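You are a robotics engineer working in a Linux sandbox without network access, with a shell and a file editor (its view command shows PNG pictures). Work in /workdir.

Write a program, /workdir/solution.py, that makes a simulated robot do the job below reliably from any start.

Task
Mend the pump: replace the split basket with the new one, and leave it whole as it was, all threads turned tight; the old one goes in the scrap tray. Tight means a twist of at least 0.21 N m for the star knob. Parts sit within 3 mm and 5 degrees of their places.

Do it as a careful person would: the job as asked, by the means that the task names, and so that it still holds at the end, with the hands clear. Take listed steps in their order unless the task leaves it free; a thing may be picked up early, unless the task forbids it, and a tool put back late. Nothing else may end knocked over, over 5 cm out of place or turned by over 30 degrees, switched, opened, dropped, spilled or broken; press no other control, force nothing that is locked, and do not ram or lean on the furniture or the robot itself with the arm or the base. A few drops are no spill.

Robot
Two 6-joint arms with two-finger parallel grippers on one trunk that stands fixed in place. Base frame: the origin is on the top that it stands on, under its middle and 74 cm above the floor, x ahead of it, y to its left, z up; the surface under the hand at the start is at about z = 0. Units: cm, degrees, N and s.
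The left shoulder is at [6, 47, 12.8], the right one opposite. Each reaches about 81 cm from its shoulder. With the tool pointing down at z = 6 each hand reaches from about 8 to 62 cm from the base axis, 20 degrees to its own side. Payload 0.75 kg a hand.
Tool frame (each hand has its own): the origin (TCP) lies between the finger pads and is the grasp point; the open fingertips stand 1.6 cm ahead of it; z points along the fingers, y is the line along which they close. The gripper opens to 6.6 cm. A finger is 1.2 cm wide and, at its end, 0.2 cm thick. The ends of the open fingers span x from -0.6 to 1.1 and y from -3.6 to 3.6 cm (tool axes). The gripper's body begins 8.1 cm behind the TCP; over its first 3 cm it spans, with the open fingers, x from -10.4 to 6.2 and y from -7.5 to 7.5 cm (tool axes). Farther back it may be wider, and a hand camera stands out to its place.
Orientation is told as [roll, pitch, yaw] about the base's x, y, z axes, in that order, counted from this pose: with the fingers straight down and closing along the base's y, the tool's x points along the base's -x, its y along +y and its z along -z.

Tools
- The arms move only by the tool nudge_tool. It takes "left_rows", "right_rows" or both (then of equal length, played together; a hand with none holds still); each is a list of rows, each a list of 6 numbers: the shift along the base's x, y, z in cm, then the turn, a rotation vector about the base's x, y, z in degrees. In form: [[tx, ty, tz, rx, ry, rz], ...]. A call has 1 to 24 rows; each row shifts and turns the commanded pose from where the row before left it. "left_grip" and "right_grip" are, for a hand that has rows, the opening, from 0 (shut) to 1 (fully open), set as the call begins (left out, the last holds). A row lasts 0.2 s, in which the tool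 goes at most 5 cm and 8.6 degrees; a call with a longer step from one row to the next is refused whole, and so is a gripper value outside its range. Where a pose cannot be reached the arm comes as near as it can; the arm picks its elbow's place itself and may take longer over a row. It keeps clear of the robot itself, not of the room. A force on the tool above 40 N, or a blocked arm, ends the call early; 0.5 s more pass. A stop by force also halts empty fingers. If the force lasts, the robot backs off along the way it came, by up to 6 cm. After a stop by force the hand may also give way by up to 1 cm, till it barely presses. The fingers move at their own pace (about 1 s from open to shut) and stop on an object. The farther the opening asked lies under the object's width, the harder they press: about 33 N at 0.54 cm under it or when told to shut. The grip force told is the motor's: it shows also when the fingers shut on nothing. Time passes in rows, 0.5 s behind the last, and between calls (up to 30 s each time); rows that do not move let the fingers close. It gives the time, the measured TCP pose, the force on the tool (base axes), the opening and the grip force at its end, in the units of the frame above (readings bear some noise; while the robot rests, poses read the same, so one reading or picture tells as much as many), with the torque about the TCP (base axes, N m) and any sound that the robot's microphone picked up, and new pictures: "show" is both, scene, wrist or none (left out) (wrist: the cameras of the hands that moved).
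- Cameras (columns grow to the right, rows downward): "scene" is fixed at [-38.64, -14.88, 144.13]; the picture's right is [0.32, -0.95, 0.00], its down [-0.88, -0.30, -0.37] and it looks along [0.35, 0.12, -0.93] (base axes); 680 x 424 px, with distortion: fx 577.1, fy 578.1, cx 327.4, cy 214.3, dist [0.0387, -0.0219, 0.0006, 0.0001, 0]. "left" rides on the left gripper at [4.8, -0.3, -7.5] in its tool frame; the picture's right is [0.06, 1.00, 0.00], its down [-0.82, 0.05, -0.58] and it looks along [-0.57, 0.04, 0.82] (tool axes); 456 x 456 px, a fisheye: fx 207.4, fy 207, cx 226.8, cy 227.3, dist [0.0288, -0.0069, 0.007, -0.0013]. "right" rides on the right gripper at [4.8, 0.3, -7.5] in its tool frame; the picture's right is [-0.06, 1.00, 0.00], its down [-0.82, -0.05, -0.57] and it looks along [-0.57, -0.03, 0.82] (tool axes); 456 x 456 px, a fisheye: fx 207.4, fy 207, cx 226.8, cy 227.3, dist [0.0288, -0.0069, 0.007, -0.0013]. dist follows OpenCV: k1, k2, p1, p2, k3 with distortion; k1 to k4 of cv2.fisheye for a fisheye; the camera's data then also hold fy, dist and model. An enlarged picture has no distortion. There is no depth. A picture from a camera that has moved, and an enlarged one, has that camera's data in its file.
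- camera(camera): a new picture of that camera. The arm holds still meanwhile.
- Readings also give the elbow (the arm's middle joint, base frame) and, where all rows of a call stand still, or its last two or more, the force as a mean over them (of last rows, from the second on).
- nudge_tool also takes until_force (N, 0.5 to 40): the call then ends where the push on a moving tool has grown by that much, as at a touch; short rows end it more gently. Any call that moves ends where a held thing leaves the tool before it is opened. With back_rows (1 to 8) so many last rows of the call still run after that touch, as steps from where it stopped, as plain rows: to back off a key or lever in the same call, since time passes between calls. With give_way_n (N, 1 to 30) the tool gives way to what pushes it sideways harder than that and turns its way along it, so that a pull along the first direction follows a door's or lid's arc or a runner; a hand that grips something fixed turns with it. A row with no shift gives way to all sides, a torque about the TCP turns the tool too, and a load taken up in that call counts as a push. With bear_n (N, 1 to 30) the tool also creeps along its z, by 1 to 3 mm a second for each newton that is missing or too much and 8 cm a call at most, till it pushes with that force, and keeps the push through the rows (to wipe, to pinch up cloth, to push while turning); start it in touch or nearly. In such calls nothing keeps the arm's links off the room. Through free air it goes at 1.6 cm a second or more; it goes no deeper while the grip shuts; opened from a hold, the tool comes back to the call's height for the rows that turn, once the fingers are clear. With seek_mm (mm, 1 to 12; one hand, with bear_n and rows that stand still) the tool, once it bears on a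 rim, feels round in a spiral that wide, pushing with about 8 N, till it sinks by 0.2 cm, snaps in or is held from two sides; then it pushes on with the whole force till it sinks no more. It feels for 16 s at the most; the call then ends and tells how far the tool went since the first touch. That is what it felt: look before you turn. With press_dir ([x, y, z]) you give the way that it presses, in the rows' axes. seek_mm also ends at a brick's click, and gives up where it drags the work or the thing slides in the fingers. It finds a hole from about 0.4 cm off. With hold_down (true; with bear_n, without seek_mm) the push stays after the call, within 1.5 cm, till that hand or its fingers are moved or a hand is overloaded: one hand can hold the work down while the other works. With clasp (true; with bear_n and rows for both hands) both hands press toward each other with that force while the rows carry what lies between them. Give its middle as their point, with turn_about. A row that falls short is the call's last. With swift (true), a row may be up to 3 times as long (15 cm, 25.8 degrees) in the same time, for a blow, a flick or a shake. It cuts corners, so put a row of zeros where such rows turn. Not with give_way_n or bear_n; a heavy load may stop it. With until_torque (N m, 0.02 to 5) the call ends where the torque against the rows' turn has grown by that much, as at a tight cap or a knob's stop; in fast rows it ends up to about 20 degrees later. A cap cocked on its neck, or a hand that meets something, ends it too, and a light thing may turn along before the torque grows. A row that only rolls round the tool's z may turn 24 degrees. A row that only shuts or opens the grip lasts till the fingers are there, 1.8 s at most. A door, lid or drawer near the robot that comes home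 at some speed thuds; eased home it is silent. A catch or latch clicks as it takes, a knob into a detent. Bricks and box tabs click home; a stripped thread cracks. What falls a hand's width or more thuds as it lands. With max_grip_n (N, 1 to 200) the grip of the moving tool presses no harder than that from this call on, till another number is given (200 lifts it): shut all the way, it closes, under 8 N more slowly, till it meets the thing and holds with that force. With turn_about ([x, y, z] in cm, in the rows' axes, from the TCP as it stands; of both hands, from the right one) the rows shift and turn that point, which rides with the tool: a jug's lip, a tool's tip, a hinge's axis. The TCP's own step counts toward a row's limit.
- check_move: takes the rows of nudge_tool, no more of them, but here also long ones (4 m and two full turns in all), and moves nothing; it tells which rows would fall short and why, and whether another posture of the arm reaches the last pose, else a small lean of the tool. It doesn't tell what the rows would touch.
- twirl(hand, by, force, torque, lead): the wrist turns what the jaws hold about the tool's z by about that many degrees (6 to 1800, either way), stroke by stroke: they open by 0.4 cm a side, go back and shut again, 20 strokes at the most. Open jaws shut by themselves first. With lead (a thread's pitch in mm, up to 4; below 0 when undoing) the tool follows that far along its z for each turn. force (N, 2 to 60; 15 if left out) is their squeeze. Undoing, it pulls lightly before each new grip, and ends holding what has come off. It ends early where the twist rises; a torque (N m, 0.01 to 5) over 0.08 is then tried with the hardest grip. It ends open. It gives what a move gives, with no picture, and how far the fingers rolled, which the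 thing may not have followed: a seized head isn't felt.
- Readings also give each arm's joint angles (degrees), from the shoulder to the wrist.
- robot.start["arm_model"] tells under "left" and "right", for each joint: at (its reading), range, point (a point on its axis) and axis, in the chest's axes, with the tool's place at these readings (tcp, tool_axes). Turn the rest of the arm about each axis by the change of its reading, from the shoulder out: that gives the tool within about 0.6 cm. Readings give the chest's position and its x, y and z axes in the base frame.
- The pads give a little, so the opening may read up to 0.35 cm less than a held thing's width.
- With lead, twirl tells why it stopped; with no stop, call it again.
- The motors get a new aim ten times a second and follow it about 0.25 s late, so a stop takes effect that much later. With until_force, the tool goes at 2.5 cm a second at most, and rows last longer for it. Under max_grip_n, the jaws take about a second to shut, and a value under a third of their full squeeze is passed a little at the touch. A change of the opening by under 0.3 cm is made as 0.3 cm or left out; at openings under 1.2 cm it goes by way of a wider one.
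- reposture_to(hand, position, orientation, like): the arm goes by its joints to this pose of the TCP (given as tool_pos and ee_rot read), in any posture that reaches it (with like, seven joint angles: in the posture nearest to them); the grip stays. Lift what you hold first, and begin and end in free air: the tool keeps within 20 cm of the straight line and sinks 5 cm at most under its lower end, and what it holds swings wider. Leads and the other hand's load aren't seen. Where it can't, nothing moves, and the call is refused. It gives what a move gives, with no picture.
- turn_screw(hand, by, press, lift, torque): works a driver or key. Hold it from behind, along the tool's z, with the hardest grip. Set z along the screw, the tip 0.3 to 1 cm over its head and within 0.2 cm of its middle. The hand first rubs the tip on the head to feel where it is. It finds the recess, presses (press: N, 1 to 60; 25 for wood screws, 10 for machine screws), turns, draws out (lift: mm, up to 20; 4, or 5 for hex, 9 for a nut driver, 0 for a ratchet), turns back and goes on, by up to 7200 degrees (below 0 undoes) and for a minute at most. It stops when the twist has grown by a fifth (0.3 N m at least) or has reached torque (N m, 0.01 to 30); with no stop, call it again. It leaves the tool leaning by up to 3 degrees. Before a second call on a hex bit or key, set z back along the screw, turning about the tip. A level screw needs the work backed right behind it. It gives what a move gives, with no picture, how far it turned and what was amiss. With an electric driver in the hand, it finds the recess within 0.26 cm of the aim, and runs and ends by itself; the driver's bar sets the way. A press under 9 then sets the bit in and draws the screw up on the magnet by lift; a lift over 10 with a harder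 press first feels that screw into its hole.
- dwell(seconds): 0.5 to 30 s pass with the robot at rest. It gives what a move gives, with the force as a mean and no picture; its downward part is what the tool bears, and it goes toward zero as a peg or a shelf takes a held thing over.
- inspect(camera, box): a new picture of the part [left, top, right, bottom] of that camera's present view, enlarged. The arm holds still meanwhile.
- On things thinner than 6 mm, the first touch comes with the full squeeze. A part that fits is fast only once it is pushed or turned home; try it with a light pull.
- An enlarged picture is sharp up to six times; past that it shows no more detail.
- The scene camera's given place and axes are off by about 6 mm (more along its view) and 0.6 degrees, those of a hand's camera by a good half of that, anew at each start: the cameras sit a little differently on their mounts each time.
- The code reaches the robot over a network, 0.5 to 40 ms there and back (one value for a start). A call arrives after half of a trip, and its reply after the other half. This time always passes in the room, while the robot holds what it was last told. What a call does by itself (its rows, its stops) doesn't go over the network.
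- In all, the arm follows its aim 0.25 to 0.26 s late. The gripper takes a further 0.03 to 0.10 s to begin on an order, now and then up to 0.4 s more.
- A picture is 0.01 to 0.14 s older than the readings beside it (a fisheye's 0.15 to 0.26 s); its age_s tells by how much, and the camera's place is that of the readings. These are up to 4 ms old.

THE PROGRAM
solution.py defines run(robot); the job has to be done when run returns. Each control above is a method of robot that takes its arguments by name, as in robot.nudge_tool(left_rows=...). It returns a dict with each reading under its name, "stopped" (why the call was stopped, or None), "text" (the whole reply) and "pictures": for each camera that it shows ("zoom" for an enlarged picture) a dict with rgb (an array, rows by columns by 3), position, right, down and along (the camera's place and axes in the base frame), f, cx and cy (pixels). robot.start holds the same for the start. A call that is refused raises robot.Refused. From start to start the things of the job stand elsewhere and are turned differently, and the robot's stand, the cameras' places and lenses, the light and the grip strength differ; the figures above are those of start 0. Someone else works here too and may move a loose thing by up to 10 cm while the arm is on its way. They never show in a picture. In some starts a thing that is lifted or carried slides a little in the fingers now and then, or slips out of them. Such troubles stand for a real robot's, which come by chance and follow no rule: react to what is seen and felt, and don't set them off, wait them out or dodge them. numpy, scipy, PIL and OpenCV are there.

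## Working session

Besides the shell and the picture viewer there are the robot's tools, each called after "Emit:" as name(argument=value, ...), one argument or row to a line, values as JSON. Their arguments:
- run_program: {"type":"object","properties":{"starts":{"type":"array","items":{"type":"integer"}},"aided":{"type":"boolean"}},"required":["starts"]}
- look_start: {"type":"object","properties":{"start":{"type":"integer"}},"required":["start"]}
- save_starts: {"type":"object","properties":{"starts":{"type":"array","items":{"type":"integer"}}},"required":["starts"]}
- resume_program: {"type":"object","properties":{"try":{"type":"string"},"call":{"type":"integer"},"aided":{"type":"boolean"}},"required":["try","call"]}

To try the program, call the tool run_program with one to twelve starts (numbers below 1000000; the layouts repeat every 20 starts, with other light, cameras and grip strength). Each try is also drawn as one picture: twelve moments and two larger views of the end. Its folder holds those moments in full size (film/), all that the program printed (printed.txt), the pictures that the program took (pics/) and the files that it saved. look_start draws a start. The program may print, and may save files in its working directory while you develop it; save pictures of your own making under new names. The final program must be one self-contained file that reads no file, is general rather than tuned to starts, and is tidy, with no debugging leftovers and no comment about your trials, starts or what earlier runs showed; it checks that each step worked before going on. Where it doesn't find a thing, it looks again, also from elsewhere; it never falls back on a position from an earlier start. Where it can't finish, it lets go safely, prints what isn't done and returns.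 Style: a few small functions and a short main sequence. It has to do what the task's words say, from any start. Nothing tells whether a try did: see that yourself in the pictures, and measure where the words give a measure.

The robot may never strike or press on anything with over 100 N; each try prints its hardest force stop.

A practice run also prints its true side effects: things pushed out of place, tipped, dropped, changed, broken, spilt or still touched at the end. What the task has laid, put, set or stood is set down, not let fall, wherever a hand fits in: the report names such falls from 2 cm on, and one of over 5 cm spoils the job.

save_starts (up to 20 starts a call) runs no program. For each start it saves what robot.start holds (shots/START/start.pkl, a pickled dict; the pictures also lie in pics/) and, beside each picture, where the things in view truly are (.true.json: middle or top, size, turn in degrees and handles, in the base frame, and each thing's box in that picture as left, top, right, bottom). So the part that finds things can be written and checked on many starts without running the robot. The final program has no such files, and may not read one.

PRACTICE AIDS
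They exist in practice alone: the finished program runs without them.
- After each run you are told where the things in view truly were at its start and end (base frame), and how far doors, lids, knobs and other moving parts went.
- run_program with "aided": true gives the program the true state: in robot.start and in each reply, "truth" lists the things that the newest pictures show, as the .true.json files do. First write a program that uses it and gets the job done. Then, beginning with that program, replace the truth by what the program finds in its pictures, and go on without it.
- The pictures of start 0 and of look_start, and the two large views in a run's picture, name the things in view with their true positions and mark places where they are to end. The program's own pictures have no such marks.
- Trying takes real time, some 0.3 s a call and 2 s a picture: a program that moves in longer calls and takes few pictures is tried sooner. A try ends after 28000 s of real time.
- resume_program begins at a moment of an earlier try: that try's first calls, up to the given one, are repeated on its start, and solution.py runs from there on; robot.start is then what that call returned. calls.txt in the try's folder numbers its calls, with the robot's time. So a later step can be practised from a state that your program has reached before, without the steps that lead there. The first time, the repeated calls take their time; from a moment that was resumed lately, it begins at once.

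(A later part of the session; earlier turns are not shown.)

Emit:
run_program(
  starts=[112,113,114,115,116,117,118,119,123,124,125,131],
)

```text
start 112: the program ran to its end; ended at 930 s after 695 calls; force stops 0; side effects: none; picture: runs/039_start112/film.png
truly, at the start (base frame, cm): new basket middle [22.1, 31.5, 4.0], turned 135.0 degrees; strainer lid middle [26.0, 9.0, 14.4], turned -90.0 degrees; star knob middle [26.0, 15.8, 15.1], turned -90.0 degrees; star knob middle [26.0, 2.2, 15.1], turned -90.0 degrees; poolpump scrap top [16.1, -13.3, 0.4], turned -104.0 degrees; pool pump middle [36.4, 9.0, 7.3], turned -90.0 degrees; pool pump leaflet middle [53.9, 42.7, 13.3], turned -97.0 degrees
truly, at the end (base frame, cm): strainer lid middle [25.9, 9.1, 14.4], turned -90.0 degrees; star knob middle [26.0, 15.9, 15.1], turned -109.0 degrees; star knob middle [26.0, 2.3, 15.1], turned 79.0 degrees; split basket middle [16.2, -13.2, 4.4], turned -90.0 degrees; poolpump scrap top [16.1, -13.3, 0.4], turned -104.0 degrees; pool pump leaflet middle [53.9, 42.7, 13.3], turned -97.0 degrees; scrap tray middle [16.1, -13.3, 1.4], turned -104.0 degrees; pool pump middle [36.4, 9.0, 7.3], turned -90.0 degrees
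The pump is mended.
t 930 cpu 32 calls 695 pics 59

start 113: the program ran to its end; ended at 844 s after 670 calls; force stops 0; side effects: none; picture: runs/039_start113/film.png
truly, at the start (base frame, cm): new basket middle [12.7, 21.6, 4.0], turned -178.0 degrees; strainer lid middle [16.0, 4.0, 14.4], turned -90.0 degrees; star knob middle [16.0, 10.8, 15.1], turned -90.0 degrees; star knob middle [16.0, -2.8, 15.1], turned -90.0 degrees; poolpump scrap top [21.8, -27.5, 0.4], turned -77.0 degrees; pool pump middle [26.4, 4.0, 7.3], turned -90.0 degrees; pool pump leaflet middle [43.6, 40.1, 13.3], turned -97.0 degrees; scrap tray middle [21.8, -27.5, 1.4], turned -77.0 degrees
truly, at the end (base frame, cm): strainer lid middle [16.0, 4.0, 14.4], turned -90.0 degrees; star knob middle [16.0, 10.8, 15.1], turned 72.0 degrees; star knob middle [16.0, -2.8, 15.1], turned 63.0 degrees; split basket middle [21.7, -27.2, 4.4], turned -107.0 degrees; poolpump scrap top [21.8, -27.5, 0.4], turned -77.0 degrees; pool pump leaflet middle [43.6, 40.1, 13.3], turned -97.0 degrees; scrap tray middle [21.8, -27.5, 1.4], turned -77.0 degrees; pool pump middle [26.4, 4.0, 7.3], turned -90.0 degrees
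The pump is mended.
t 844 cpu 34 calls 670 pics 59

start 114: the program ran to its end; ended at 826 s after 655 calls; force stops 0; side effects: none; picture: runs/039_start114/film.png
truly, at the start (base frame, cm): new basket middle [16.7, 25.0, 4.0], turned -103.0 degrees; strainer lid middle [21.0, 4.0, 14.4], turned -90.0 degrees; star knob middle [21.0, 10.8, 15.1], turned -90.0 degrees; star knob middle [21.0, -2.8, 15.1], turned -90.0 degrees; poolpump scrap top [21.7, -19.5, 0.4], turned -116.0 degrees; pool pump middle [31.4, 4.0, 7.3], turned -90.0 degrees; pool pump leaflet middle [43.8, 36.5, 13.3], turned -108.0 degrees; scrap tray middle [21.7, -19.5, 1.4], turned -116.0 degrees
truly, at the end (base frame, cm): strainer lid middle [21.0, 4.0, 14.4], turned -90.0 degrees; star knob middle [21.0, 10.8, 15.1], turned 134.0 degrees; star knob middle [21.0, -2.8, 15.1], turned 3.0 degrees; split basket middle [21.7, -19.4, 4.4], turned -104.0 degrees; poolpump scrap top [21.7, -19.5, 0.4], turned -116.0 degrees; pool pump leaflet middle [43.8, 36.5, 13.3], turned -108.0 degrees; scrap tray middle [21.7, -19.5, 1.4], turned -116.0 degrees; pool pump middle [31.4, 4.0, 7.3], turned -90.0 degrees
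The pump is mended.
t 826 cpu 33 calls 655 pics 59

start 115: the program ran to its end; ended at 888 s after 697 calls; force stops 0; side effects: none; picture: runs/039_start115/film.png
truly, at the start (base frame, cm): new basket middle [9.0, 20.2, 4.0], turned 83.0 degrees; strainer lid middle [16.0, 4.0, 14.4], turned -90.0 degrees; star knob middle [16.0, 10.8, 15.1], turned -90.0 degrees; star knob middle [16.0, -2.8, 15.1], turned -90.0 degrees; poolpump scrap top [9.4, -20.4, 0.4], turned -86.0 degrees; pool pump middle [26.4, 4.0, 7.3], turned -90.0 degrees; pool pump leaflet middle [41.8, 38.9, 13.3], turned -73.0 degrees; scrap tray middle [9.4, -20.4, 1.4], turned -86.0 degrees
truly, at the end (base frame, cm): strainer lid middle [16.0, 4.1, 14.4], turned -91.0 degrees; star knob middle [16.0, 10.8, 15.1], turned 76.0 degrees; star knob middle [16.0, -2.8, 15.1], turned 75.0 degrees; split basket middle [9.6, -20.4, 4.4], turned -70.0 degrees; poolpump scrap top [9.4, -20.4, 0.4], turned -86.0 degrees; pool pump leaflet middle [41.8, 38.9, 13.3], turned -73.0 degrees; scrap tray middle [9.4, -20.4, 1.4], turned -86.0 degrees; pool pump middle [26.4, 4.0, 7.3], turned -90.0 degrees
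The pump is mended.
t 888 cpu 40 calls 697 pics 64

start 116: the program ran to its end; ended at 872 s after 673 calls; force stops 0; side effects: none; picture: runs/039_start116/film.png
truly, at the start (base frame, cm): new basket middle [19.7, 23.8, 4.0], turned -6.0 degrees; strainer lid middle [21.0, -1.0, 14.4], turned -90.0 degrees; star knob middle [21.0, 5.8, 15.1], turned -90.0 degrees; star knob middle [21.0, -7.8, 15.1], turned -90.0 degrees; poolpump scrap top [15.9, -29.0, 0.4], turned -115.0 degrees; pool pump middle [31.4, -1.0, 7.3], turned -90.0 degrees; scrap tray middle [15.9, -29.0, 1.4], turned -115.0 degrees; pool pump leaflet middle [39.0, 36.4, 13.3], turned -95.0 degrees
truly, at the end (base frame, cm): strainer lid middle [21.0, -1.0, 14.4], turned -91.0 degrees; star knob middle [21.0, 5.8, 15.1], turned 132.0 degrees; star knob middle [21.0, -7.8, 15.1], turned 79.0 degrees; split basket middle [16.0, -29.0, 4.4], turned -107.0 degrees; poolpump scrap top [15.9, -29.0, 0.4], turned -115.0 degrees; pool pump leaflet middle [39.0, 36.4, 13.3], turned -95.0 degrees; scrap tray middle [15.9, -29.0, 1.4], turned -115.0 degrees
The pump is mended.
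t 872 cpu 34 calls 673 pics 60

start 117: the program ran to its end; ended at 879 s after 696 calls; force stops 0; side effects: none; picture: runs/039_start117/film.png
truly, at the start (base frame, cm): new basket middle [22.2, 30.1, 4.0], turned 107.0 degrees; strainer lid middle [16.0, 4.0, 14.4], turned -90.0 degrees; star knob middle [16.0, 10.8, 15.1], turned -90.0 degrees; star knob middle [16.0, -2.8, 15.1], turned -90.0 degrees; poolpump scrap top [20.1, -21.7, 0.4], turned -75.0 degrees; pool pump middle [26.4, 4.0, 7.3], turned -90.0 degrees; pool pump leaflet middle [43.9, 38.0, 13.3], turned -89.0 degrees; scrap tray middle [20.1, -21.7, 1.4], turned -75.0 degrees
truly, at the end (base frame, cm): strainer lid middle [16.0, 3.9, 14.4], turned -90.0 degrees; star knob middle [16.0, 10.8, 15.1], turned 73.0 degrees; star knob middle [16.0, -2.8, 15.1], turned 62.0 degrees; split basket middle [20.3, -21.8, 4.4], turned -105.0 degrees; poolpump scrap top [20.1, -21.7, 0.4], turned -75.0 degrees; pool pump leaflet middle [43.9, 38.0, 13.3], turned -89.0 degrees; scrap tray middle [20.1, -21.7, 1.4], turned -75.0 degrees; pool pump middle [26.4, 4.0, 7.3], turned -90.0 degrees
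The pump is mended.
t 879 cpu 41 calls 696 pics 62

start 118: the program ran to its end; ended at 872 s after 702 calls; force stops 0; side effects: none; picture: runs/039_start118/film.png
truly, at the start (base frame, cm): new basket middle [25.2, 18.1, 4.0], turned -110.0 degrees; strainer lid middle [21.0, -1.0, 14.4], turned -90.0 degrees; star knob middle [21.0, 5.8, 15.1], turned -90.0 degrees; star knob middle [21.0, -7.8, 15.1], turned -90.0 degrees; poolpump scrap top [15.7, -21.8, 0.4], turned -58.0 degrees; pool pump middle [31.4, -1.0, 7.3], turned -90.0 degrees; scrap tray middle [15.7, -21.8, 1.4], turned -58.0 degrees; pool pump leaflet middle [51.4, 31.1, 13.3], turned -89.0 degrees
truly, at the end (base frame, cm): strainer lid middle [21.1, -1.0, 14.4], turned -90.0 degrees; star knob middle [21.0, 5.8, 15.1], turned 79.0 degrees; star knob middle [21.0, -7.8, 15.1], turned 72.0 degrees; split basket middle [15.9, -21.8, 4.4], turned -96.0 degrees; poolpump scrap top [15.7, -21.8, 0.4], turned -58.0 degrees; pool pump leaflet middle [51.4, 31.1, 13.3], turned -89.0 degrees; scrap tray middle [15.7, -21.8, 1.4], turned -58.0 degrees; garden sliding door middle [46.7, 76.3, 39.4], slid to 125.0 (shut 0.0, open 125.0)
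truly, parts that move: garden sliding door slides from 0 (shut) to 1250 (open) mm: 1250 at the start, 1250 to 1250 on the way, 1250 at the end
The pump is mended.
t 872 cpu 35 calls 702 pics 59

start 119: the program ran to its end; ended at 871 s after 661 calls; force stops 0; side effects: none; picture: runs/039_start119/film.png
truly, at the start (base frame, cm): new basket middle [17.4, 20.1, 4.0], turned -142.0 degrees; strainer lid middle [16.0, 4.0, 14.4], turned -90.0 degrees; star knob middle [16.0, 10.8, 15.1], turned -90.0 degrees; star knob middle [16.0, -2.8, 15.1], turned -90.0 degrees; poolpump scrap top [22.9, -24.6, 0.4], turned -65.0 degrees; pool pump middle [26.4, 4.0, 7.3], turned -90.0 degrees; pool pump leaflet middle [44.4, 37.5, 13.3], turned -93.0 degrees; scrap tray middle [22.9, -24.6, 1.4], turned -65.0 degrees
truly, at the end (base frame, cm): strainer lid middle [16.0, 4.0, 14.4], turned -90.0 degrees; star knob middle [16.0, 10.8, 15.1], turned 77.0 degrees; star knob middle [16.0, -2.8, 15.1], turned 62.0 degrees; split basket middle [22.8, -24.6, 4.4], turned -105.0 degrees; poolpump scrap top [22.9, -24.6, 0.4], turned -65.0 degrees; pool pump leaflet middle [44.4, 37.5, 13.3], turned -93.0 degrees; scrap tray middle [22.9, -24.6, 1.4], turned -65.0 degrees; pool pump middle [26.4, 4.0, 7.3], turned -90.0 degrees
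The pump is mended.
t 871 cpu 31 calls 661 pics 59

start 123: the program ran to its end; ended at 888 s after 703 calls; force stops 0; side effects: none; picture: runs/039_start123/film.png
truly, at the start (base frame, cm): new basket middle [27.9, 27.8, 4.0], turned 133.0 degrees; strainer lid middle [26.0, 4.0, 14.4], turned -90.0 degrees; star knob middle [26.0, 10.8, 15.1], turned -90.0 degrees; star knob middle [26.0, -2.8, 15.1], turned -90.0 degrees; poolpump scrap top [33.8, -20.9, 0.4], turned -72.0 degrees; pool pump middle [36.4, 4.0, 7.3], turned -90.0 degrees; scrap tray middle [33.8, -20.9, 1.4], turned -72.0 degrees; pool pump leaflet middle [55.1, 38.1, 13.3], turned -93.0 degrees
truly, at the end (base frame, cm): strainer lid middle [26.0, 4.0, 14.4], turned -91.0 degrees; star knob middle [26.0, 10.8, 15.1], turned 135.0 degrees; star knob middle [26.0, -2.8, 15.1], turned 80.0 degrees; split basket middle [34.0, -20.7, 4.4], turned -119.0 degrees; poolpump scrap top [33.8, -20.9, 0.4], turned -72.0 degrees; scrap tray middle [33.8, -20.9, 1.4], turned -72.0 degrees; pool pump leaflet middle [55.1, 38.1, 13.3], turned -93.0 degrees
Trouble: the lid slipped out of the fingers.
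The pump is mended.
t 888 cpu 35 calls 703 pics 61

start 124: the program ran to its end; ended at 857 s after 680 calls; force stops 0; side effects: none; picture: runs/039_start124/film.png
truly, at the start (base frame, cm): new basket middle [29.7, 30.3, 4.0], turned 27.0 degrees; strainer lid middle [26.0, 4.0, 14.4], turned -90.0 degrees; star knob middle [26.0, 10.8, 15.1], turned -90.0 degrees; star knob middle [26.0, -2.8, 15.1], turned -90.0 degrees; poolpump scrap top [39.5, -26.5, 0.4], turned -94.0 degrees; pool pump middle [36.4, 4.0, 7.3], turned -90.0 degrees; scrap tray middle [39.5, -26.5, 1.4], turned -94.0 degrees; pool pump leaflet middle [52.2, 38.8, 13.3], turned -75.0 degrees
truly, at the end (base frame, cm): strainer lid middle [26.0, 3.9, 14.4], turned -90.0 degrees; star knob middle [26.0, 10.8, 15.1], turned 132.0 degrees; star knob middle [26.0, -2.8, 15.1], turned 78.0 degrees; split basket middle [39.7, -26.2, 4.4], turned -135.0 degrees; poolpump scrap top [39.5, -26.5, 0.4], turned -94.0 degrees; pool pump leaflet middle [52.2, 38.8, 13.3], turned -75.0 degrees; scrap tray middle [39.5, -26.5, 1.4], turned -94.0 degrees
Trouble: the lid slipped out of the fingers.
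The pump is mended.
t 856 cpu 33 calls 680 pics 60

start 125: the program ran to its end; ended at 874 s after 695 calls; force stops 0; side effects: none; picture: runs/039_start125/film.png
truly, at the start (base frame, cm): new basket middle [9.6, 12.2, 4.0], turned -49.0 degrees; strainer lid middle [26.0, -6.0, 14.4], turned -90.0 degrees; star knob middle [26.0, 0.8, 15.1], turned -90.0 degrees; star knob middle [26.0, -12.8, 15.1], turned -90.0 degrees; poolpump scrap top [30.5, -38.0, 0.4], turned -74.0 degrees; pool pump middle [36.4, -6.0, 7.3], turned -90.0 degrees; garden sliding door middle [51.7, 71.3, 39.4], slid to 125.0 (shut 0.0, open 125.0); scrap tray middle [30.5, -38.0, 1.4], turned -74.0 degrees; pool pump leaflet middle [56.9, 27.7, 13.3], turned -92.0 degrees
truly, at the end (base frame, cm): strainer lid middle [26.0, -5.9, 14.4], turned -90.0 degrees; star knob middle [26.0, 0.8, 15.1], turned 75.0 degrees; star knob middle [26.0, -12.8, 15.1], turned -41.0 degrees; split basket middle [31.0, -38.4, 4.4], turned -135.0 degrees; poolpump scrap top [30.5, -38.0, 0.4], turned -74.0 degrees; scrap tray middle [30.5, -38.0, 1.4], turned -74.0 degrees; pool pump leaflet middle [56.9, 27.7, 13.3], turned -92.0 degrees; pool pump middle [36.4, -6.0, 7.3], turned -90.0 degrees; garden sliding door middle [51.7, 71.3, 39.4], slid to 125.0 (shut 0.0, open 125.0)
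truly, parts that move: garden sliding door slides from 0 (shut) to 1250 (open) mm: 1250 at the start, 1250 to 1250 on the way, 1250 at the end
The pump is mended.
t 874 cpu 32 calls 695 pics 59

start 131: the program ran to its end; ended at 956 s after 753 calls; force stops 0; side effects: none; picture: runs/039_start131/film.png
truly, at the start (base frame, cm): new basket middle [27.9, 24.0, 4.0], turned -49.0 degrees; strainer lid middle [21.0, -1.0, 14.4], turned -90.0 degrees; star knob middle [21.0, 5.8, 15.1], turned -90.0 degrees; star knob middle [21.0, -7.8, 15.1], turned -90.0 degrees; poolpump scrap top [24.3, -26.0, 0.4], turned -121.0 degrees; pool pump middle [31.4, -1.0, 7.3], turned -90.0 degrees; scrap tray middle [24.3, -26.0, 1.4], turned -121.0 degrees; pool pump leaflet middle [48.4, 33.1, 13.3], turned -91.0 degrees
truly, at the end (base frame, cm): strainer lid middle [21.0, -1.1, 14.4], turned -90.0 degrees; star knob middle [21.0, 5.8, 15.1], turned 76.0 degrees; star knob middle [21.0, -7.8, 15.1], turned -39.0 degrees; split basket middle [24.3, -25.9, 4.4], turned -116.0 degrees; poolpump scrap top [24.3, -26.0, 0.4], turned -121.0 degrees; pool pump leaflet middle [48.4, 33.1, 13.3], turned -91.0 degrees; scrap tray middle [24.3, -26.0, 1.4], turned -121.0 degrees; garden sliding door middle [46.7, 76.3, 39.4], slid to 125.0 (shut 0.0, open 125.0)
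truly, parts that move: garden sliding door slides from 0 (shut) to 1250 (open) mm: 1250 at the start, 1250 to 1250 on the way, 1250 at the end
Trouble: the fingers did not close on the right star knob.
The pump is mended.
t 956 cpu 53 calls 753 pics 65
```

```bash
cd /workdir; ls; wc -l src/*.py; cat build.py; ls runs | tail -20
```

```text
build.py
dev
mont.py
pics
runs
shots
solution.py
src
src_bak_025
src_bak_030
src_bak_038
start0
   98 src/a_poses.py
  116 src/b_shapes.py
  142 src/c_vision.py
  208 src/d_hand.py
  245 src/e_bench.py
  342 src/f_job.py
  108 src/z_dev.py
 1259 total
import sys,glob,re
args=dict(a.split('=') if '=' in a else (a,1) for a in sys.argv[1:])
s=''.join(open(f).read() for f in sorted(glob.glob('/workdir/src/[a-y]_*.py')))
if 'final' in args:
    s=''.join(l for l in s.splitlines(True) if not l.rstrip().endswith('# dev'))
else:
    z=open('/workdir/src/z_dev.py').read()
    if 'resume' in args:
        r,k=args['resume'].split(':'); z=z.replace('RESUME = None',f'RESUME = ({r!r},{k})')
        import pickle; print('call',pickle.load(open(f'/workdir/runs/{r}/ck{k}.pkl','rb'))[0])
    if 'stop' in args: z=z.replace('STOP = None','STOP = '+args['stop'])
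    s+=z
    if 'extra' in args: s+=open(args['extra']).read()
open(args.get('out','/workdir/solution.py'),'w').write(s); compile(s,'solution.py','exec'); print(len(s.splitlines()),'lines')
034_start109
034_start110
034_start111
035_start105
036_start105
037_start105
038_start103
038_start105
039_start112
039_start113
039_start114
039_start115
039_start116
039_start117
039_start118
039_start119
039_start123
039_start124
039_start125
039_start131
```

```bash
cd /workdir; cat src/a_poses.py src/b_shapes.py
```

```text
"""Replace the strainer basket of a pool pump.

Each hand first calibrates itself on the pump by matching a model's outlines in its camera.
Knobs and lid are then taken off and parked, the baskets are swapped, and the pump is closed again.
Units are cm, degrees, N and N m; poses are 4 x 4 matrices.
"""
from contextlib import suppress
from dataclasses import dataclass
from itertools import chain, islice, permutations, product

import cv2
import numpy as np
from numpy.linalg import inv, norm
from scipy.spatial import ConvexHull
from scipy.spatial.transform import Rotation


class Failed(Exception):
    """A step did not work."""


# ---------------------------------------------------------------- poses

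DOWN = np.diag([-1.0, 1.0, -1.0])  # tool axes with the fingers straight down
STILL = [0.0] * 6


def turn(vector):
    return Rotation.from_rotvec(vector, degrees=True).as_matrix()


def turn_of(matrix):
    return Rotation.from_matrix(matrix).as_rotvec(degrees=True)


def pose(place=(0, 0, 0), axes=np.eye(3)):
    T = np.eye(4)
    T[:3, :3], T[:3, 3] = axes, place
    return T


def level(x, y, z=0.0, yaw=0.0):
    return pose((x, y, z), turn([0, 0, yaw]))


def spun(T, yaw):
    """T turned about the vertical through its origin."""
    return pose(T[:3, 3], turn([0, 0, yaw]) @ T[:3, :3])


def pointing(place, yaw=0.0, lean=0.0):
    """A tool pose with the fingers down; with lean above zero the camera's side is the upper one."""
    return level(*place, yaw) @ pose(axes=turn([0, lean, 0]) @ DOWN)


def raised(T, height):
    return level(0, 0, height) @ T


def twist(six):
    return pose(six[:3], turn(six[3:]))


def gap(A, B):
    """Shift and turn from A to B in A's own axes."""
    D = inv(A) @ B
    return np.r_[D[:3, 3], turn_of(D[:3, :3])]


def step(A, B):
    """Shift and turn from A to B in the base's axes."""
    return np.r_[B[:3, 3] - A[:3, 3], turn_of(B[:3, :3] @ A[:3, :3].T)]


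def apply(T, points):
    return np.asarray(points) @ T[:3, :3].T + T[:3, 3]


def wrap(angle, period=360):
    return (angle + period / 2) % period - period / 2


def yaw_of(T):
    return np.degrees(np.arctan2(-T[0, 1], T[1, 1]))


def tilt_of(T):
    return np.degrees(np.arccos(np.clip(T[2, 2], -1, 1)))


def fallen(T):
    return tilt_of(T) > 45


def slopes(f, n, h=1e-3):
    """Jacobian at zero of a function of n numbers."""
    f0 = f(np.zeros(n))
    return np.array([(f(e) - f0) / h for e in np.eye(n) * h]).T


# ---------------------------------------------------------------- shapes

TABLE, DARK, GREY, WHITE, RED, GREEN, BLUE, TAN, HIDDEN = range(9)
COLOURS = {RED: (1, -0.5, -0.5), TAN: (1, 0, -1), GREEN: (-0.5, 1, -0.5), BLUE: (-1, 0, 1)}
PAIRS = {(BLUE, DARK): (0, 0, 1), (TAN, DARK): (0.33, 0.33, 0.33),
         (RED, TABLE): (0.5, -0.75, -0.75), (RED, BLUE): (0.5, -0.75, -0.75)}


def contrast(outer, inner):
    """Colour weights whose sum rises from a patch of one shade to one of another."""
    if HIDDEN in (outer, inner):
        return np.zeros(3)
    for shade, weights in COLOURS.items():
        if shade in (outer, inner):
            weights = PAIRS.get((shade, outer + inner - shade), weights)
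            return np.array(weights) * (int(outer == shade) - int(inner == shade))
    light = {DARK: 0, TABLE: 1, GREY: 1, WHITE: 2}
    return np.ones(3) * np.sign(light[outer] - light[inner]) / 3


CONTRAST = np.array([[contrast(a, b) for b in range(9)] for a in range(9)])


class Solid:
    """A convex piece of a thing; only sharp ones have their outline matched."""

    def __init__(self, shade, points, sharp=True):
        self.shade, self.points, self.sharp = shade, np.array(points, float), sharp
        hull = ConvexHull(self.points)
        self.facets = hull.equations
        self.planes = np.unique(hull.equations.round(6), axis=0)
        f, k = np.divmod(np.arange(3 * len(self.facets)), 3)
        self.sides = np.c_[f, hull.neighbors[f, k]]
        self.ends = np.c_[hull.simplices[f, (k + 1) % 3], hull.simplices[f, (k + 2) % 3]]

    def outline(self, eye, spacing):
        """Points on the outline as seen from eye, and the outline's direction there."""
        front = self.facets[:, :3] @ eye + self.facets[:, 3] > 0
        a, b = self.points[self.ends[front[self.sides[:, 0]] & ~front[self.sides[:, 1]]].T]
        counts = np.ceil(norm(b - a, axis=1) / spacing).astype(int)
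        share = np.concatenate([(np.arange(n) + 0.5) / n for n in counts] + [[]])
        along = np.repeat(b - a, counts, axis=0)
        return np.repeat(a, counts, axis=0) + along * share[:, None], along

    def hit(self, eye, rays):
        slope = rays @ self.planes[:, :3].T + 1e-12
        t = -(self.planes[:, :3] @ eye + self.planes[:, 3]) / slope
        enter, leave = np.where(slope < 0, t, 0).max(1), np.where(slope > 0, t, np.inf).min(1)
        return np.where(enter < leave, enter, np.inf)

    def distance(self, points):
        return (points @ self.planes[:, :3].T + self.planes[:, 3]).max(-1)


def box(shade, xs, ys, zs, sharp=True):
    return Solid(shade, list(product(xs, ys, zs)), sharp)


def drum(shade, radii, heights, at=(0, 0), axis="z", n=32, phase=0, sharp=True):
    a = np.arange(n) * 2 * np.pi / n + np.radians(phase)
    points = np.concatenate([np.c_[at[0] + r * np.cos(a), at[1] + r * np.sin(a), np.full(n, h)]
                             for r, h in zip(np.broadcast_to(radii, len(heights)), heights)])
    return Solid(shade, points if axis == "z" else points[:, [2, 0, 1]], sharp)


def shifted(solids, T):
    return [Solid(s.shade, apply(T, s.points), s.sharp) for s in solids]


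def hidden(solids):
    return [Solid(HIDDEN, s.points) for s in solids]


def basket(shade):
    return [drum(shade, 4.48, (4.8, 5)), drum(DARK, 3.75, (4.8, 5.02)), drum(HIDDEN, (3.1, 3.8), (0, 4.8)),
            drum(shade, 0.85, (6.4, 8), n=16)]


def fingers(width):
    tip = [(x, y, z) for z, xs, ys in ((1.6, (-0.14, 0.86), (0, 0.14)), (-3, (-1.75, 1.8), (0.44, 2.13)))
           for x in xs for y in ys]
    root = [(x, y, z) for z, xs, ys in ((-1.7, (-1.3, 1.7), (0.2, 1.8)), (-2.5, (-1.7, 2.3), (0.2, 2.6)),
                                        (-8, (-3.3, 2.6), (0.2, 4.2))) for x in xs for y in ys]
    return [Solid(shade, (np.array(points) + [0, width / 2, 0]) * [1, side, 1])
            for shade, points in ((DARK, tip), (HIDDEN, root)) for side in (1, -1)
            ] + [box(HIDDEN, (-10, 2), (-8, 8), (-11, -7.6))]


# The pump's origin is on the table under the strainer pot; its x points to the motor.
STUD_Y, STUD_TOP = 6.8, 14.45
PUMP = [box(DARK, (-4.95, 26.95), (-5.95, 5.95), (0, 1.1)),
        drum(DARK, 5.2, (1, 12)), drum(DARK, 5.8, (11.2, 12.5)), box(DARK, (-1.05, 1.05), (-7.95, 7.95), (10.5, 12.5)),
        drum(RED, 5.36, (12.4, 12.52), n=48), drum(DARK, 5.01, (12.4, 12.54), n=48),
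        *[drum(WHITE, 0.3, (12.5, STUD_TOP), (0, y), n=12) for y in (STUD_Y, -STUD_Y)],
        drum(DARK, 1.9, (-8.8, -4), (0, 7.45), "x"), drum(GREY, 2.41, (-8.55, -7.2), (0, 7.45), "x", 12),
        drum(DARK, (4.4, 5.66, 5.66), (6.9, 8.2, 13.4), (0, 6.8), "x"),
        drum(DARK, 5, (4, 25), (0, 6.8), "x", sharp=False), drum(DARK, (5.3, 5.3, 4.35), (23.5, 28.65, 29.7), (0, 6.8), "x"),
        box(DARK, (16.5, 23.8), (-3, 3), (10, 13.95), False), box(WHITE, (17.38, 23.04), (-2.42, 2.42), (13.95, 13.96)),
        drum(DARK, 1.9, (11, 14.55), (10.53, 0)), drum(GREY, 2.41, (12.95, 14.38), (10.53, 0), n=12)]
LID = [drum(BLUE, 5.8, (0.7, 1.47), n=48), drum(BLUE, 4.4, (0, 3.6), sharp=False),
       box(BLUE, (-2.6, 2.6), (-0.65, 0.65), (3.6, 5.2), False),
       *[box(BLUE, (-1.08, 1.08), (5.6 * side, 8 * side), (0.7, 1.47)) for side in (1, -1)],
       *[drum(DARK, 0.39, (1.45, 1.48), (0, y), n=16) for y in (STUD_Y, -STUD_Y)]]
KNOB = [drum(RED, 0.81, (0, 2.32), n=16), drum(RED, (1.45, 1.45, 1.25), (2.32, 3.4, 3.6), n=12),
        *[drum(RED, (0.59, 0.59, 0.39), (2.32, 3.4, 3.6), turn([0, 0, a])[:2, 0] * 1.08, n=10, phase=a)
          for a in range(0, 360, 60)]]
TRAY = [box(GREEN, (-8.45, 8.45), (-7.45, 7.45), (0, 2.8))]
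LEAFLET = [Solid(WHITE, [(x, y, z) for x, z in ((0, 0), (15.3, 26.5), (19.3, 0)) for y in (-21, 21)])]
PRINT = "994599659 934495589 954994499 999976588 992799399 352999399 926999699"  # how light it is at PRINT_POINTS
PRINT_POINTS = [(0.5 * up, y, 0.866 * up) for up in np.arange(22.5, 3, -3) for y in np.arange(4.5, -20, -3)]
ROBOT = [drum(DARK, (5, 4.7, 2), (0, 12, 30)), *[drum(DARK, (11.5, 11.5, 7), (0, 4, 18), (6, y)) for y in (47, -47)]]
PALM = list(product(np.linspace(-10.4, 6.2, 8), np.linspace(-7.5, 7.5, 7), (-8.1, -11.1)))
GRIPPER = [*PALM, *product((-4, 4), (-4, 4), (-14, -17, -20, -23)),
           *[(x, side * (2.8 - z / 2), z) for x, side, z in product((-1, 1), (1, -1), (1, -1, -3, -5, -7))]]
```

```bash
cd /workdir; cat src/c_vision.py
```

```text
# ---------------------------------------------------------------- pictures

CELL = 0.4
GRID = np.stack(np.meshgrid(np.arange(-20, 66, CELL), np.arange(-58, 58, CELL), indexing="ij"), -1)


class View:
    def __init__(self, picture):
        self.rgb = cv2.GaussianBlur(picture["rgb"].astype(np.float32) / 255, (0, 0), 0.7)
        self.f, self.c = np.array([picture["f"], picture["fy"]]), np.array([picture["cx"], picture["cy"]])
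        self.k = [*picture["dist"][::-1], 1]

    def project(self, points):
        """Fisheye pixels of points given in the camera's axes."""
        x, y, z = np.moveaxis(points, -1, 0)
        r = np.hypot(x, y) + 1e-9
        t = np.arctan2(r, z)
        g = np.minimum(t, 1.5) * np.polyval(self.k, np.minimum(t, 1.5) ** 2) / r
        return np.stack([x * g, y * g], -1) * self.f + self.c

    def inside(self, uv):
        framed = ((uv > 2) & (uv < np.array(self.rgb.shape[1::-1]) - 3)).all(-1)
        return framed & (norm(uv - self.c, axis=-1) < 1.08 * self.f[0])

    def sample(self, uv):
        uv = uv.astype(np.float32)
        return cv2.remap(self.rgb, uv[..., 0], uv[..., 1], cv2.INTER_LINEAR, borderMode=cv2.BORDER_REPLICATE)


def cast(things, rays):
    """Distance and shade of what rays from the camera meet first; things are (solids, pose)."""
    far, shade = np.full(len(rays), 1e6), np.full(len(rays), TABLE)
    for solids, T in things:
        eye, local = inv(T)[:3, 3], rays @ T[:3, :3]
        for solid in solids:
            t = solid.hit(eye, local)
            shade[t < far] = solid.shade
            far = np.minimum(far, t)
    return far, shade


def edges(view, solids, T, others, spacing):
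    """Visible outline points of a thing: their places on it, pixels, normals and contrasts."""
    rows = []
    for solid in solids:
        if solid.sharp and solid.shade != HIDDEN:
            X, along = solid.outline(inv(T)[:3, 3], spacing)
            rows.append(np.c_[X, along, X - solid.points.mean(0), np.full(len(X), solid.shade)])
    rows = np.concatenate(rows)
    rows = rows[view.inside(view.project(apply(T, rows[:, :3])))]
    X, along, out, own = np.split(rows, [3, 6, 9], axis=1)
    P = apply(T, X)
    pixel = np.cross(P, along @ T[:3, :3].T)
    outward = np.sign((pixel * (out @ T[:3, :3].T)).sum(1))
    pixel *= (outward * norm(P, axis=1) / (norm(pixel, axis=1) + 1e-12) / view.f[0])[:, None]
    far, shade = cast([(solids, T), *others], np.concatenate([P + pixel * k for k in (-0.05, -2, 0.3, 2.5)]))
    far, shade = far.reshape(4, -1), shade.reshape(4, -1)
    weights, uv = CONTRAST[shade[2], shade[0]], view.project(P)
    normal = view.project(P + pixel) - uv
    ok = ((shade[0] == own[:, 0]) & (shade[0] == shade[1]) & (shade[2] == shade[3])
          & (far[0] > 0.93) & (far[2] > 0.99) & weights.any(1))
    return X[ok], uv[ok], normal[ok] / norm(normal[ok], axis=1)[:, None], weights[ok]


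def search(view, uv, normal, weights, reach):
    """Where along each normal the expected contrast lies, and how strong it is."""
    s = np.arange(-reach - 1, reach + 1.01, 0.5)
    value = (view.sample(uv[:, None] + normal[:, None] * s[:, None]) * weights[:, None]).sum(2)
    rise = value[:, 2:] - value[:, :-2]
    before, here, after, s = rise[:, :-2], rise[:, 1:-1], rise[:, 2:], s[2:-2]
    score = np.sqrt(np.maximum(here, 0)) * np.exp(-0.5 * (s / reach) ** 2) * (here >= before) * (here > after)
    best = np.arange(len(uv)), score.argmax(1)
    a, b, c, found = before[best], here[best], after[best], score[best] > 0
    return s[best[1]] + 0.25 * (a - c) / np.minimum(a - 2 * b + c, -1e-9) * found, b * found


def fit(view, solids, guess, spread, others, reaches, spacing, start=None):
    """Pose of a thing in the camera's axes by its outlines, its covariance, and the share that matched."""
    prior = inv(spread if np.ndim(spread) == 2 else np.diag(np.square(spread, dtype=float)))
    T = guess if start is None else start
    for reach in reaches:
        X, uv, normal, weights = edges(view, solids, T, others, spacing)
        if len(X) < 25:
            return guess, inv(prior), 0.0
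        shift, strength = search(view, uv, normal, weights, reach)
        target, clear = uv + normal * shift[:, None], np.clip((strength - 0.008) / 0.03, 0, 1)

        def miss(e):
            return ((view.project(apply(T @ twist(e), X)) - target) * normal).sum(1)

        J = slopes(miss, 6)
        for k in range(1, 7):
            r = miss(np.zeros(6))
            w = 0.25 * clear / (1 + (r / max(0.7, reach * 0.6 ** k)) ** 2) ** 2
            cov = inv(J.T @ (J * w[:, None]) + prior)
            T = T @ twist(-cov @ (J.T @ (w * r) + prior @ gap(guess, T)))
    INFO.update(uv=view.project(apply(T, X)), good=(clear > 0.3) & (abs(r) < 1))  # dev
    return T, cov, np.mean((clear > 0.3) & (abs(r) < 1))


def from_above(hand, view, height):
    """The picture laid out on GRID at a height, and which cells it shows."""
    P = apply(inv(hand.camera()), np.dstack([GRID, np.full(GRID.shape[:2], height)]))
    uv = view.project(P)
    seen = view.inside(uv)
    seen[seen] = cast(hand.blinds(), P[seen])[0] > 1
    return view.sample(uv), seen


def spots(hand, view, shade, height, radii, count, least=0.02):
    """Places where a disc or ring of that shade stands out most from what is round it."""
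    rgb, seen = from_above(hand, view, height)
    yellow = np.maximum(rgb[..., :2].min(2) - rgb[..., 2], 0)
    value = yellow if shade == TAN else rgb @ COLOURS.get(shade, np.ones(3) / 3)
    value, seen = value * seen, seen.astype(float)
    n = int(1.7 * radii[1] / CELL) + 1
    r = np.hypot(*np.mgrid[-n:n + 1, -n:n + 1]) * CELL

    def mean(inner, outer):
        kernel = ((r >= inner) & (r <= outer)).astype(float)
        return cv2.filter2D(value, -1, kernel) / np.maximum(cv2.filter2D(seen, -1, kernel), 0.3 * kernel.sum())

    around = mean(1.25 * radii[1], 1.7 * radii[1])
    if radii[0]:
        around = np.maximum(around, mean(0.4 * radii[0], 0.85 * radii[0]))
    eye = hand.camera()[:3, 3]
    score = (mean(*radii) - around) * seen * (norm(GRID - eye[:2], axis=2) < 1.6 * eye[2])
    places = []
    while len(places) < count and score.max() > least:
        places.append(GRID[np.unravel_index(score.argmax(), score.shape)])
        score[norm(GRID - places[-1], axis=2) < 2 * radii[1]] = 0
    return places


def bare_table(hand, view):
    """For each cell of GRID, how far the plain surface round it reaches."""
    rgb, seen = from_above(hand, view, 0)
    light = np.log(cv2.GaussianBlur(rgb.mean(2), (0, 0), 1) + 0.05)
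    plain = seen & (np.hypot(*np.gradient(light)) < 0.03)
    return cv2.distanceTransform(np.pad(plain, 1).astype(np.uint8), cv2.DIST_L2, 5)[1:-1, 1:-1] * CELL
```

```bash
cd /workdir; cat src/d_hand.py
```

```text
# ---------------------------------------------------------------- arms

JOINTS = [0, 1, 3, 4, 5, 6]
PLAY = np.array([0.25, 0.55, 0.35, 0.07, 0.05, 0.27])   # how far each joint trails its aim
SMALL = np.array([0.03, 0.04, 0.05, 0.08, 0.06, 0.15])  # joint moves not worth making
OPEN, WRIST, REACH = 6.6, (0, 0, -20), 58.5
TRAVEL = 24.5  # height of the tool at which any load clears the pump
TOUCH = 10     # upward force that is more than the joints' friction


class Hand:
    """An arm with its camera.

    error is what a Kalman filter has learnt from pictures: six joint offsets, six numbers for the
    camera's seat, and the pump's x, y and yaw.
    """

    def __init__(self, robot, side):
        self.robot, self.side, self.outward = robot, side, 1 if side == "left" else -1
        model, chest = robot.start["arm_model"][side], np.array(robot.start["chest position"])
        self.q0, self.points = np.array(model["at"])[JOINTS], np.array(model["point"])[JOINTS] + chest
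        self.axes = np.array([axis / norm(axis) for axis in np.array(model["axis"])[JOINTS]])
        self.T0 = pose(model["tcp"] + chest, turn(turn_of(np.array(model["tool_axes"]).T)))
        self.shoulder = np.array([6, 47 * self.outward, 12.8])
        self.error = np.zeros(15)
        self.cov = np.diag(np.square([0.1, 1, 1, 3, 3, 4, 0.3, 0.3, 0.4, 0.35, 0.35, 0.35, 0, 0, 0]))
        self.slack, self.aim = np.zeros(6), DOWN
        self.load, self.grip, self.makeshift = None, None, False
        self.bare, self.mishaps = np.zeros(GRID.shape[:2]), []
        self.read(robot.start)
        camera = robot.start["pictures"][side]
        axes = np.array([camera["right"], camera["down"], camera["along"]]).T
        self.seat = inv(self.told) @ pose(camera["position"], turn(turn_of(axes)))

    def forward(self, q):
        """The tool's pose at these joint angles, and its Jacobian."""
        T, axes, points = np.eye(4), [], []
        for point, axis, R in zip(self.points, self.axes, turn(self.axes * (q - self.q0)[:, None])):
            points.append(apply(T, point))
            axes.append(T[:3, :3] @ axis)
            T = T @ pose(point - R @ point, R)
        T = T @ self.T0
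        return T, np.c_[np.radians(np.cross(axes, T[:3, 3] - points)), axes].T

    def inverse(self, T, q):
        for _ in range(40):
            now, J = self.forward(q)
            e = step(now, T)
            if abs(e).max() < 1e-3:
                break
            dq = np.linalg.solve(J.T @ J + 1e-5 * np.eye(6), J.T @ e)
            q = q + dq * min(1, 15 / abs(dq).max())
        return wrap(q)

    def read(self, reply):
        side = self.side
        axes = Rotation.from_euler("xyz", reply[side + "_ee_rot"], degrees=True).as_matrix() @ DOWN
        self.told = pose(reply[side + "_tool_pos"], axes)
        self.q = self.inverse(self.told, np.array(reply[side + "_joint angles"])[JOINTS])
        self.width, self.moment = reply[side + "_width"], reply[side + "_moment"][2]
        self.push = reply[side + "_contact_force"][2]

    def tool(self, change=0.0):
        return self.forward(self.q + (self.error + change)[:6])[0]

    def mount(self, change=0.0):
        return self.seat @ twist((self.error + change)[6:12])

    def camera(self, change=0.0):
        return self.tool(change) @ self.mount(change)

    def pump(self, change=0.0):
        x, y, yaw = (self.error + change)[12:]
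        return level(x, y, 0, yaw)

    def blinds(self, but=None):
        """What hides part of the camera's view, in its axes."""
        held = [] if self.load in (None, but) else [(hidden(self.load.solids), inv(self.mount()) @ self.grip)]
        return [(hidden(fingers(self.width)), inv(self.mount())), *held]

    def stretch(self, T):
        return norm(apply(T, WRIST) - self.shoulder)

    def within_reach(self, T):
        inward = self.shoulder[:2] - T[:2, 3]
        while self.stretch(T) > REACH and norm(self.shoulder[:2] - T[:2, 3]) > 10:
            T = level(*0.3 * inward / norm(inward)) @ T
        return T

    def aloft(self, T):
        """The pose above T at the travelling height, with the fingers straight down if they reach."""
        T = raised(T, max(0, TRAVEL - T[2, 3]))
        straight = pointing(T[:3, 3], yaw_of(T))
        return straight if self.stretch(straight) < REACH else self.within_reach(T)

    def bearing(self, T):
        x, y, _ = T[:3, 3] - self.shoulder
        return np.degrees(np.arctan2(y, x))

    def wrist(self, T):
        """How far the last joint is from its middle at that pose, anticlockwise as seen from above."""
        return wrap(yaw_of(T) - self.bearing(T @ pose(WRIST)))

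    def joints(self, T):
        return self.inverse(T, self.q + self.error[:6]) - self.error[:6]

    def rows(self, start, goal, stride):
        """Rows along a straight line that turn the tool the way its joints can."""
        a, b = self.forward(start)[0][:3, 3], self.forward(goal)[0][:3, 3]
        rows = np.full((1, 6), np.inf)
        n = int(norm(b - a) / stride)
        while norm(rows[:, 3:], axis=1).max() > 2.3 * stride:
            n += 1 + n // 4
            way = [pose(a + (b - a) * t, self.forward(start + (goal - start) * t)[0][:3, :3])
                   for t in np.linspace(0, 1, n + 1)]
            rows = np.array([step(A, B) for A, B in zip(way, way[1:])])
        return rows

    def can_pass(self, poses):
        joints = [self.q, *map(self.joints, poses)]
        rows = np.concatenate([self.rows(a, b, 25) for a, b in zip(joints, joints[1:])])
        return "every row is in reach" in self.robot.check_move(**{self.side + "_rows": rows.tolist()})

    def nudge(self, rows, opening=None, **options):
        options[self.side + "_rows"] = np.array(rows, float).tolist()
        if opening is not None:
            options[self.side + "_grip"] = float(np.clip(opening / OPEN, 0, 1))
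        reply = self.robot.nudge_tool(**options)
        self.read(reply)
        for row in rows:
            self.aim = turn(row[3:]) @ self.aim
        if reply["stopped"]:
            self.aim, self.slack = self.told[:3, :3], np.zeros(6)
        if self.load and self.width < 0.4 * self.load.width:
            part, self.load = self.load, None
            raise Failed(f"the {part.name} slipped out of the fingers")
        return reply

    def roll(self, by, stride=23, **options):
        """Turn the last joint alone, anticlockwise as seen from above."""
        n = int(abs(by) / stride) + 1
        return self.nudge([np.r_[0, 0, 0, -self.aim[:, 2] * by / n]] * n, **options)

    def move(self, T, **options):
        """Go straight to T, first taking up the play of the joints that turn round."""
        start, goal = self.q, self.joints(T)
        way = np.where(abs(goal - start) > SMALL, np.sign(goal - start), self.slack)
        extra = 0.9 * (way - self.slack) * PLAY
        rows = self.rows(start + extra, goal + extra, 3)
        rows[0] += step(self.forward(start)[0], self.forward(start + extra)[0])
        for k in range(0, len(rows), 24):
            stopped = self.nudge(rows[k:k + 24], **options)["stopped"]
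            if stopped:
                raise Failed(f"the {self.side} hand was stopped: {stopped}")
        rest = np.clip(self.slack + (goal + extra - self.q) / PLAY, -1, 1)
        self.slack = np.where(abs(self.q - start) > 1.5 * PLAY, way, rest)

    def travel(self, T, **options):
        """Go to T, by way of the travelling height unless T is straight above or below."""
        e = step(self.tool(), T)
        for P in (self.aloft(self.tool()), self.aloft(T), T) if norm(e[:2]) > 2 or norm(e[3:]) > 35 else (T,):
            if norm(step(self.tool(), P)) > 0.5 or P is T:
                self.move(P, **options)

    def settle(self, T, within=0.1):
        """Close in on T by the readings."""
        for tries in range(9):
            e = step(self.tool(), T)
            if norm(e[:2]) < within and abs(e[2]) < 0.1 + 1.5 * within and norm(e[3:]) < 8 * within:
                break
            pressed = self.push > (TOUCH if e[2] < -0.5 else 2 * TOUCH)
            if tries > 1 and pressed or tries > 3 and norm(e[:3]) > 1:
                raise Failed(f"the {self.side} hand is held up")
            self.move(T)

    def shift(self, up):
        """Move up by that much, and tell how far the hand really went."""
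        before = self.tool()
        self.move(raised(before, up))
        return self.tool()[2, 3] - before[2, 3]

    def sink(self, T):
        """Lower the load to T or till something bears it, and tell how far above T it is then."""
        above = [np.inf, np.inf, np.inf, self.tool()[2, 3] - T[2, 3]]
        while 0.1 < above[-1] < above[-4] - 0.15 and self.push < TOUCH:
            self.move(raised(T, max(above[-1] - 0.4, -0.2)))
            above.append(self.tool()[2, 3] - T[2, 3])
        if above[-1] > 0.1:
            self.shift(0.2)
        return above[-1]

    def picture(self):
        return View(self.nudge([STILL], show="wrist")["pictures"][self.side])

    def sight(self, view, solids, seen_as, others, reaches, spacing, least, start=None):
        """Correct error by a thing whose pose in the camera's axes is seen_as(change of error)."""
        guess = seen_as(0.0)
        J = slopes(lambda e: gap(guess, seen_as(e)), len(self.error))
        spread = J @ self.cov @ J.T + 1e-6 * np.eye(6)
        T, cov, share = fit(view, solids, guess, spread, others, reaches, spacing, start)
        if share < least:
            return False
        gain = self.cov @ J.T @ inv(spread)
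        self.error = self.error + gain @ gap(guess, T)
        self.cov = self.cov - gain @ (spread - cov) @ gain.T
        return True
```

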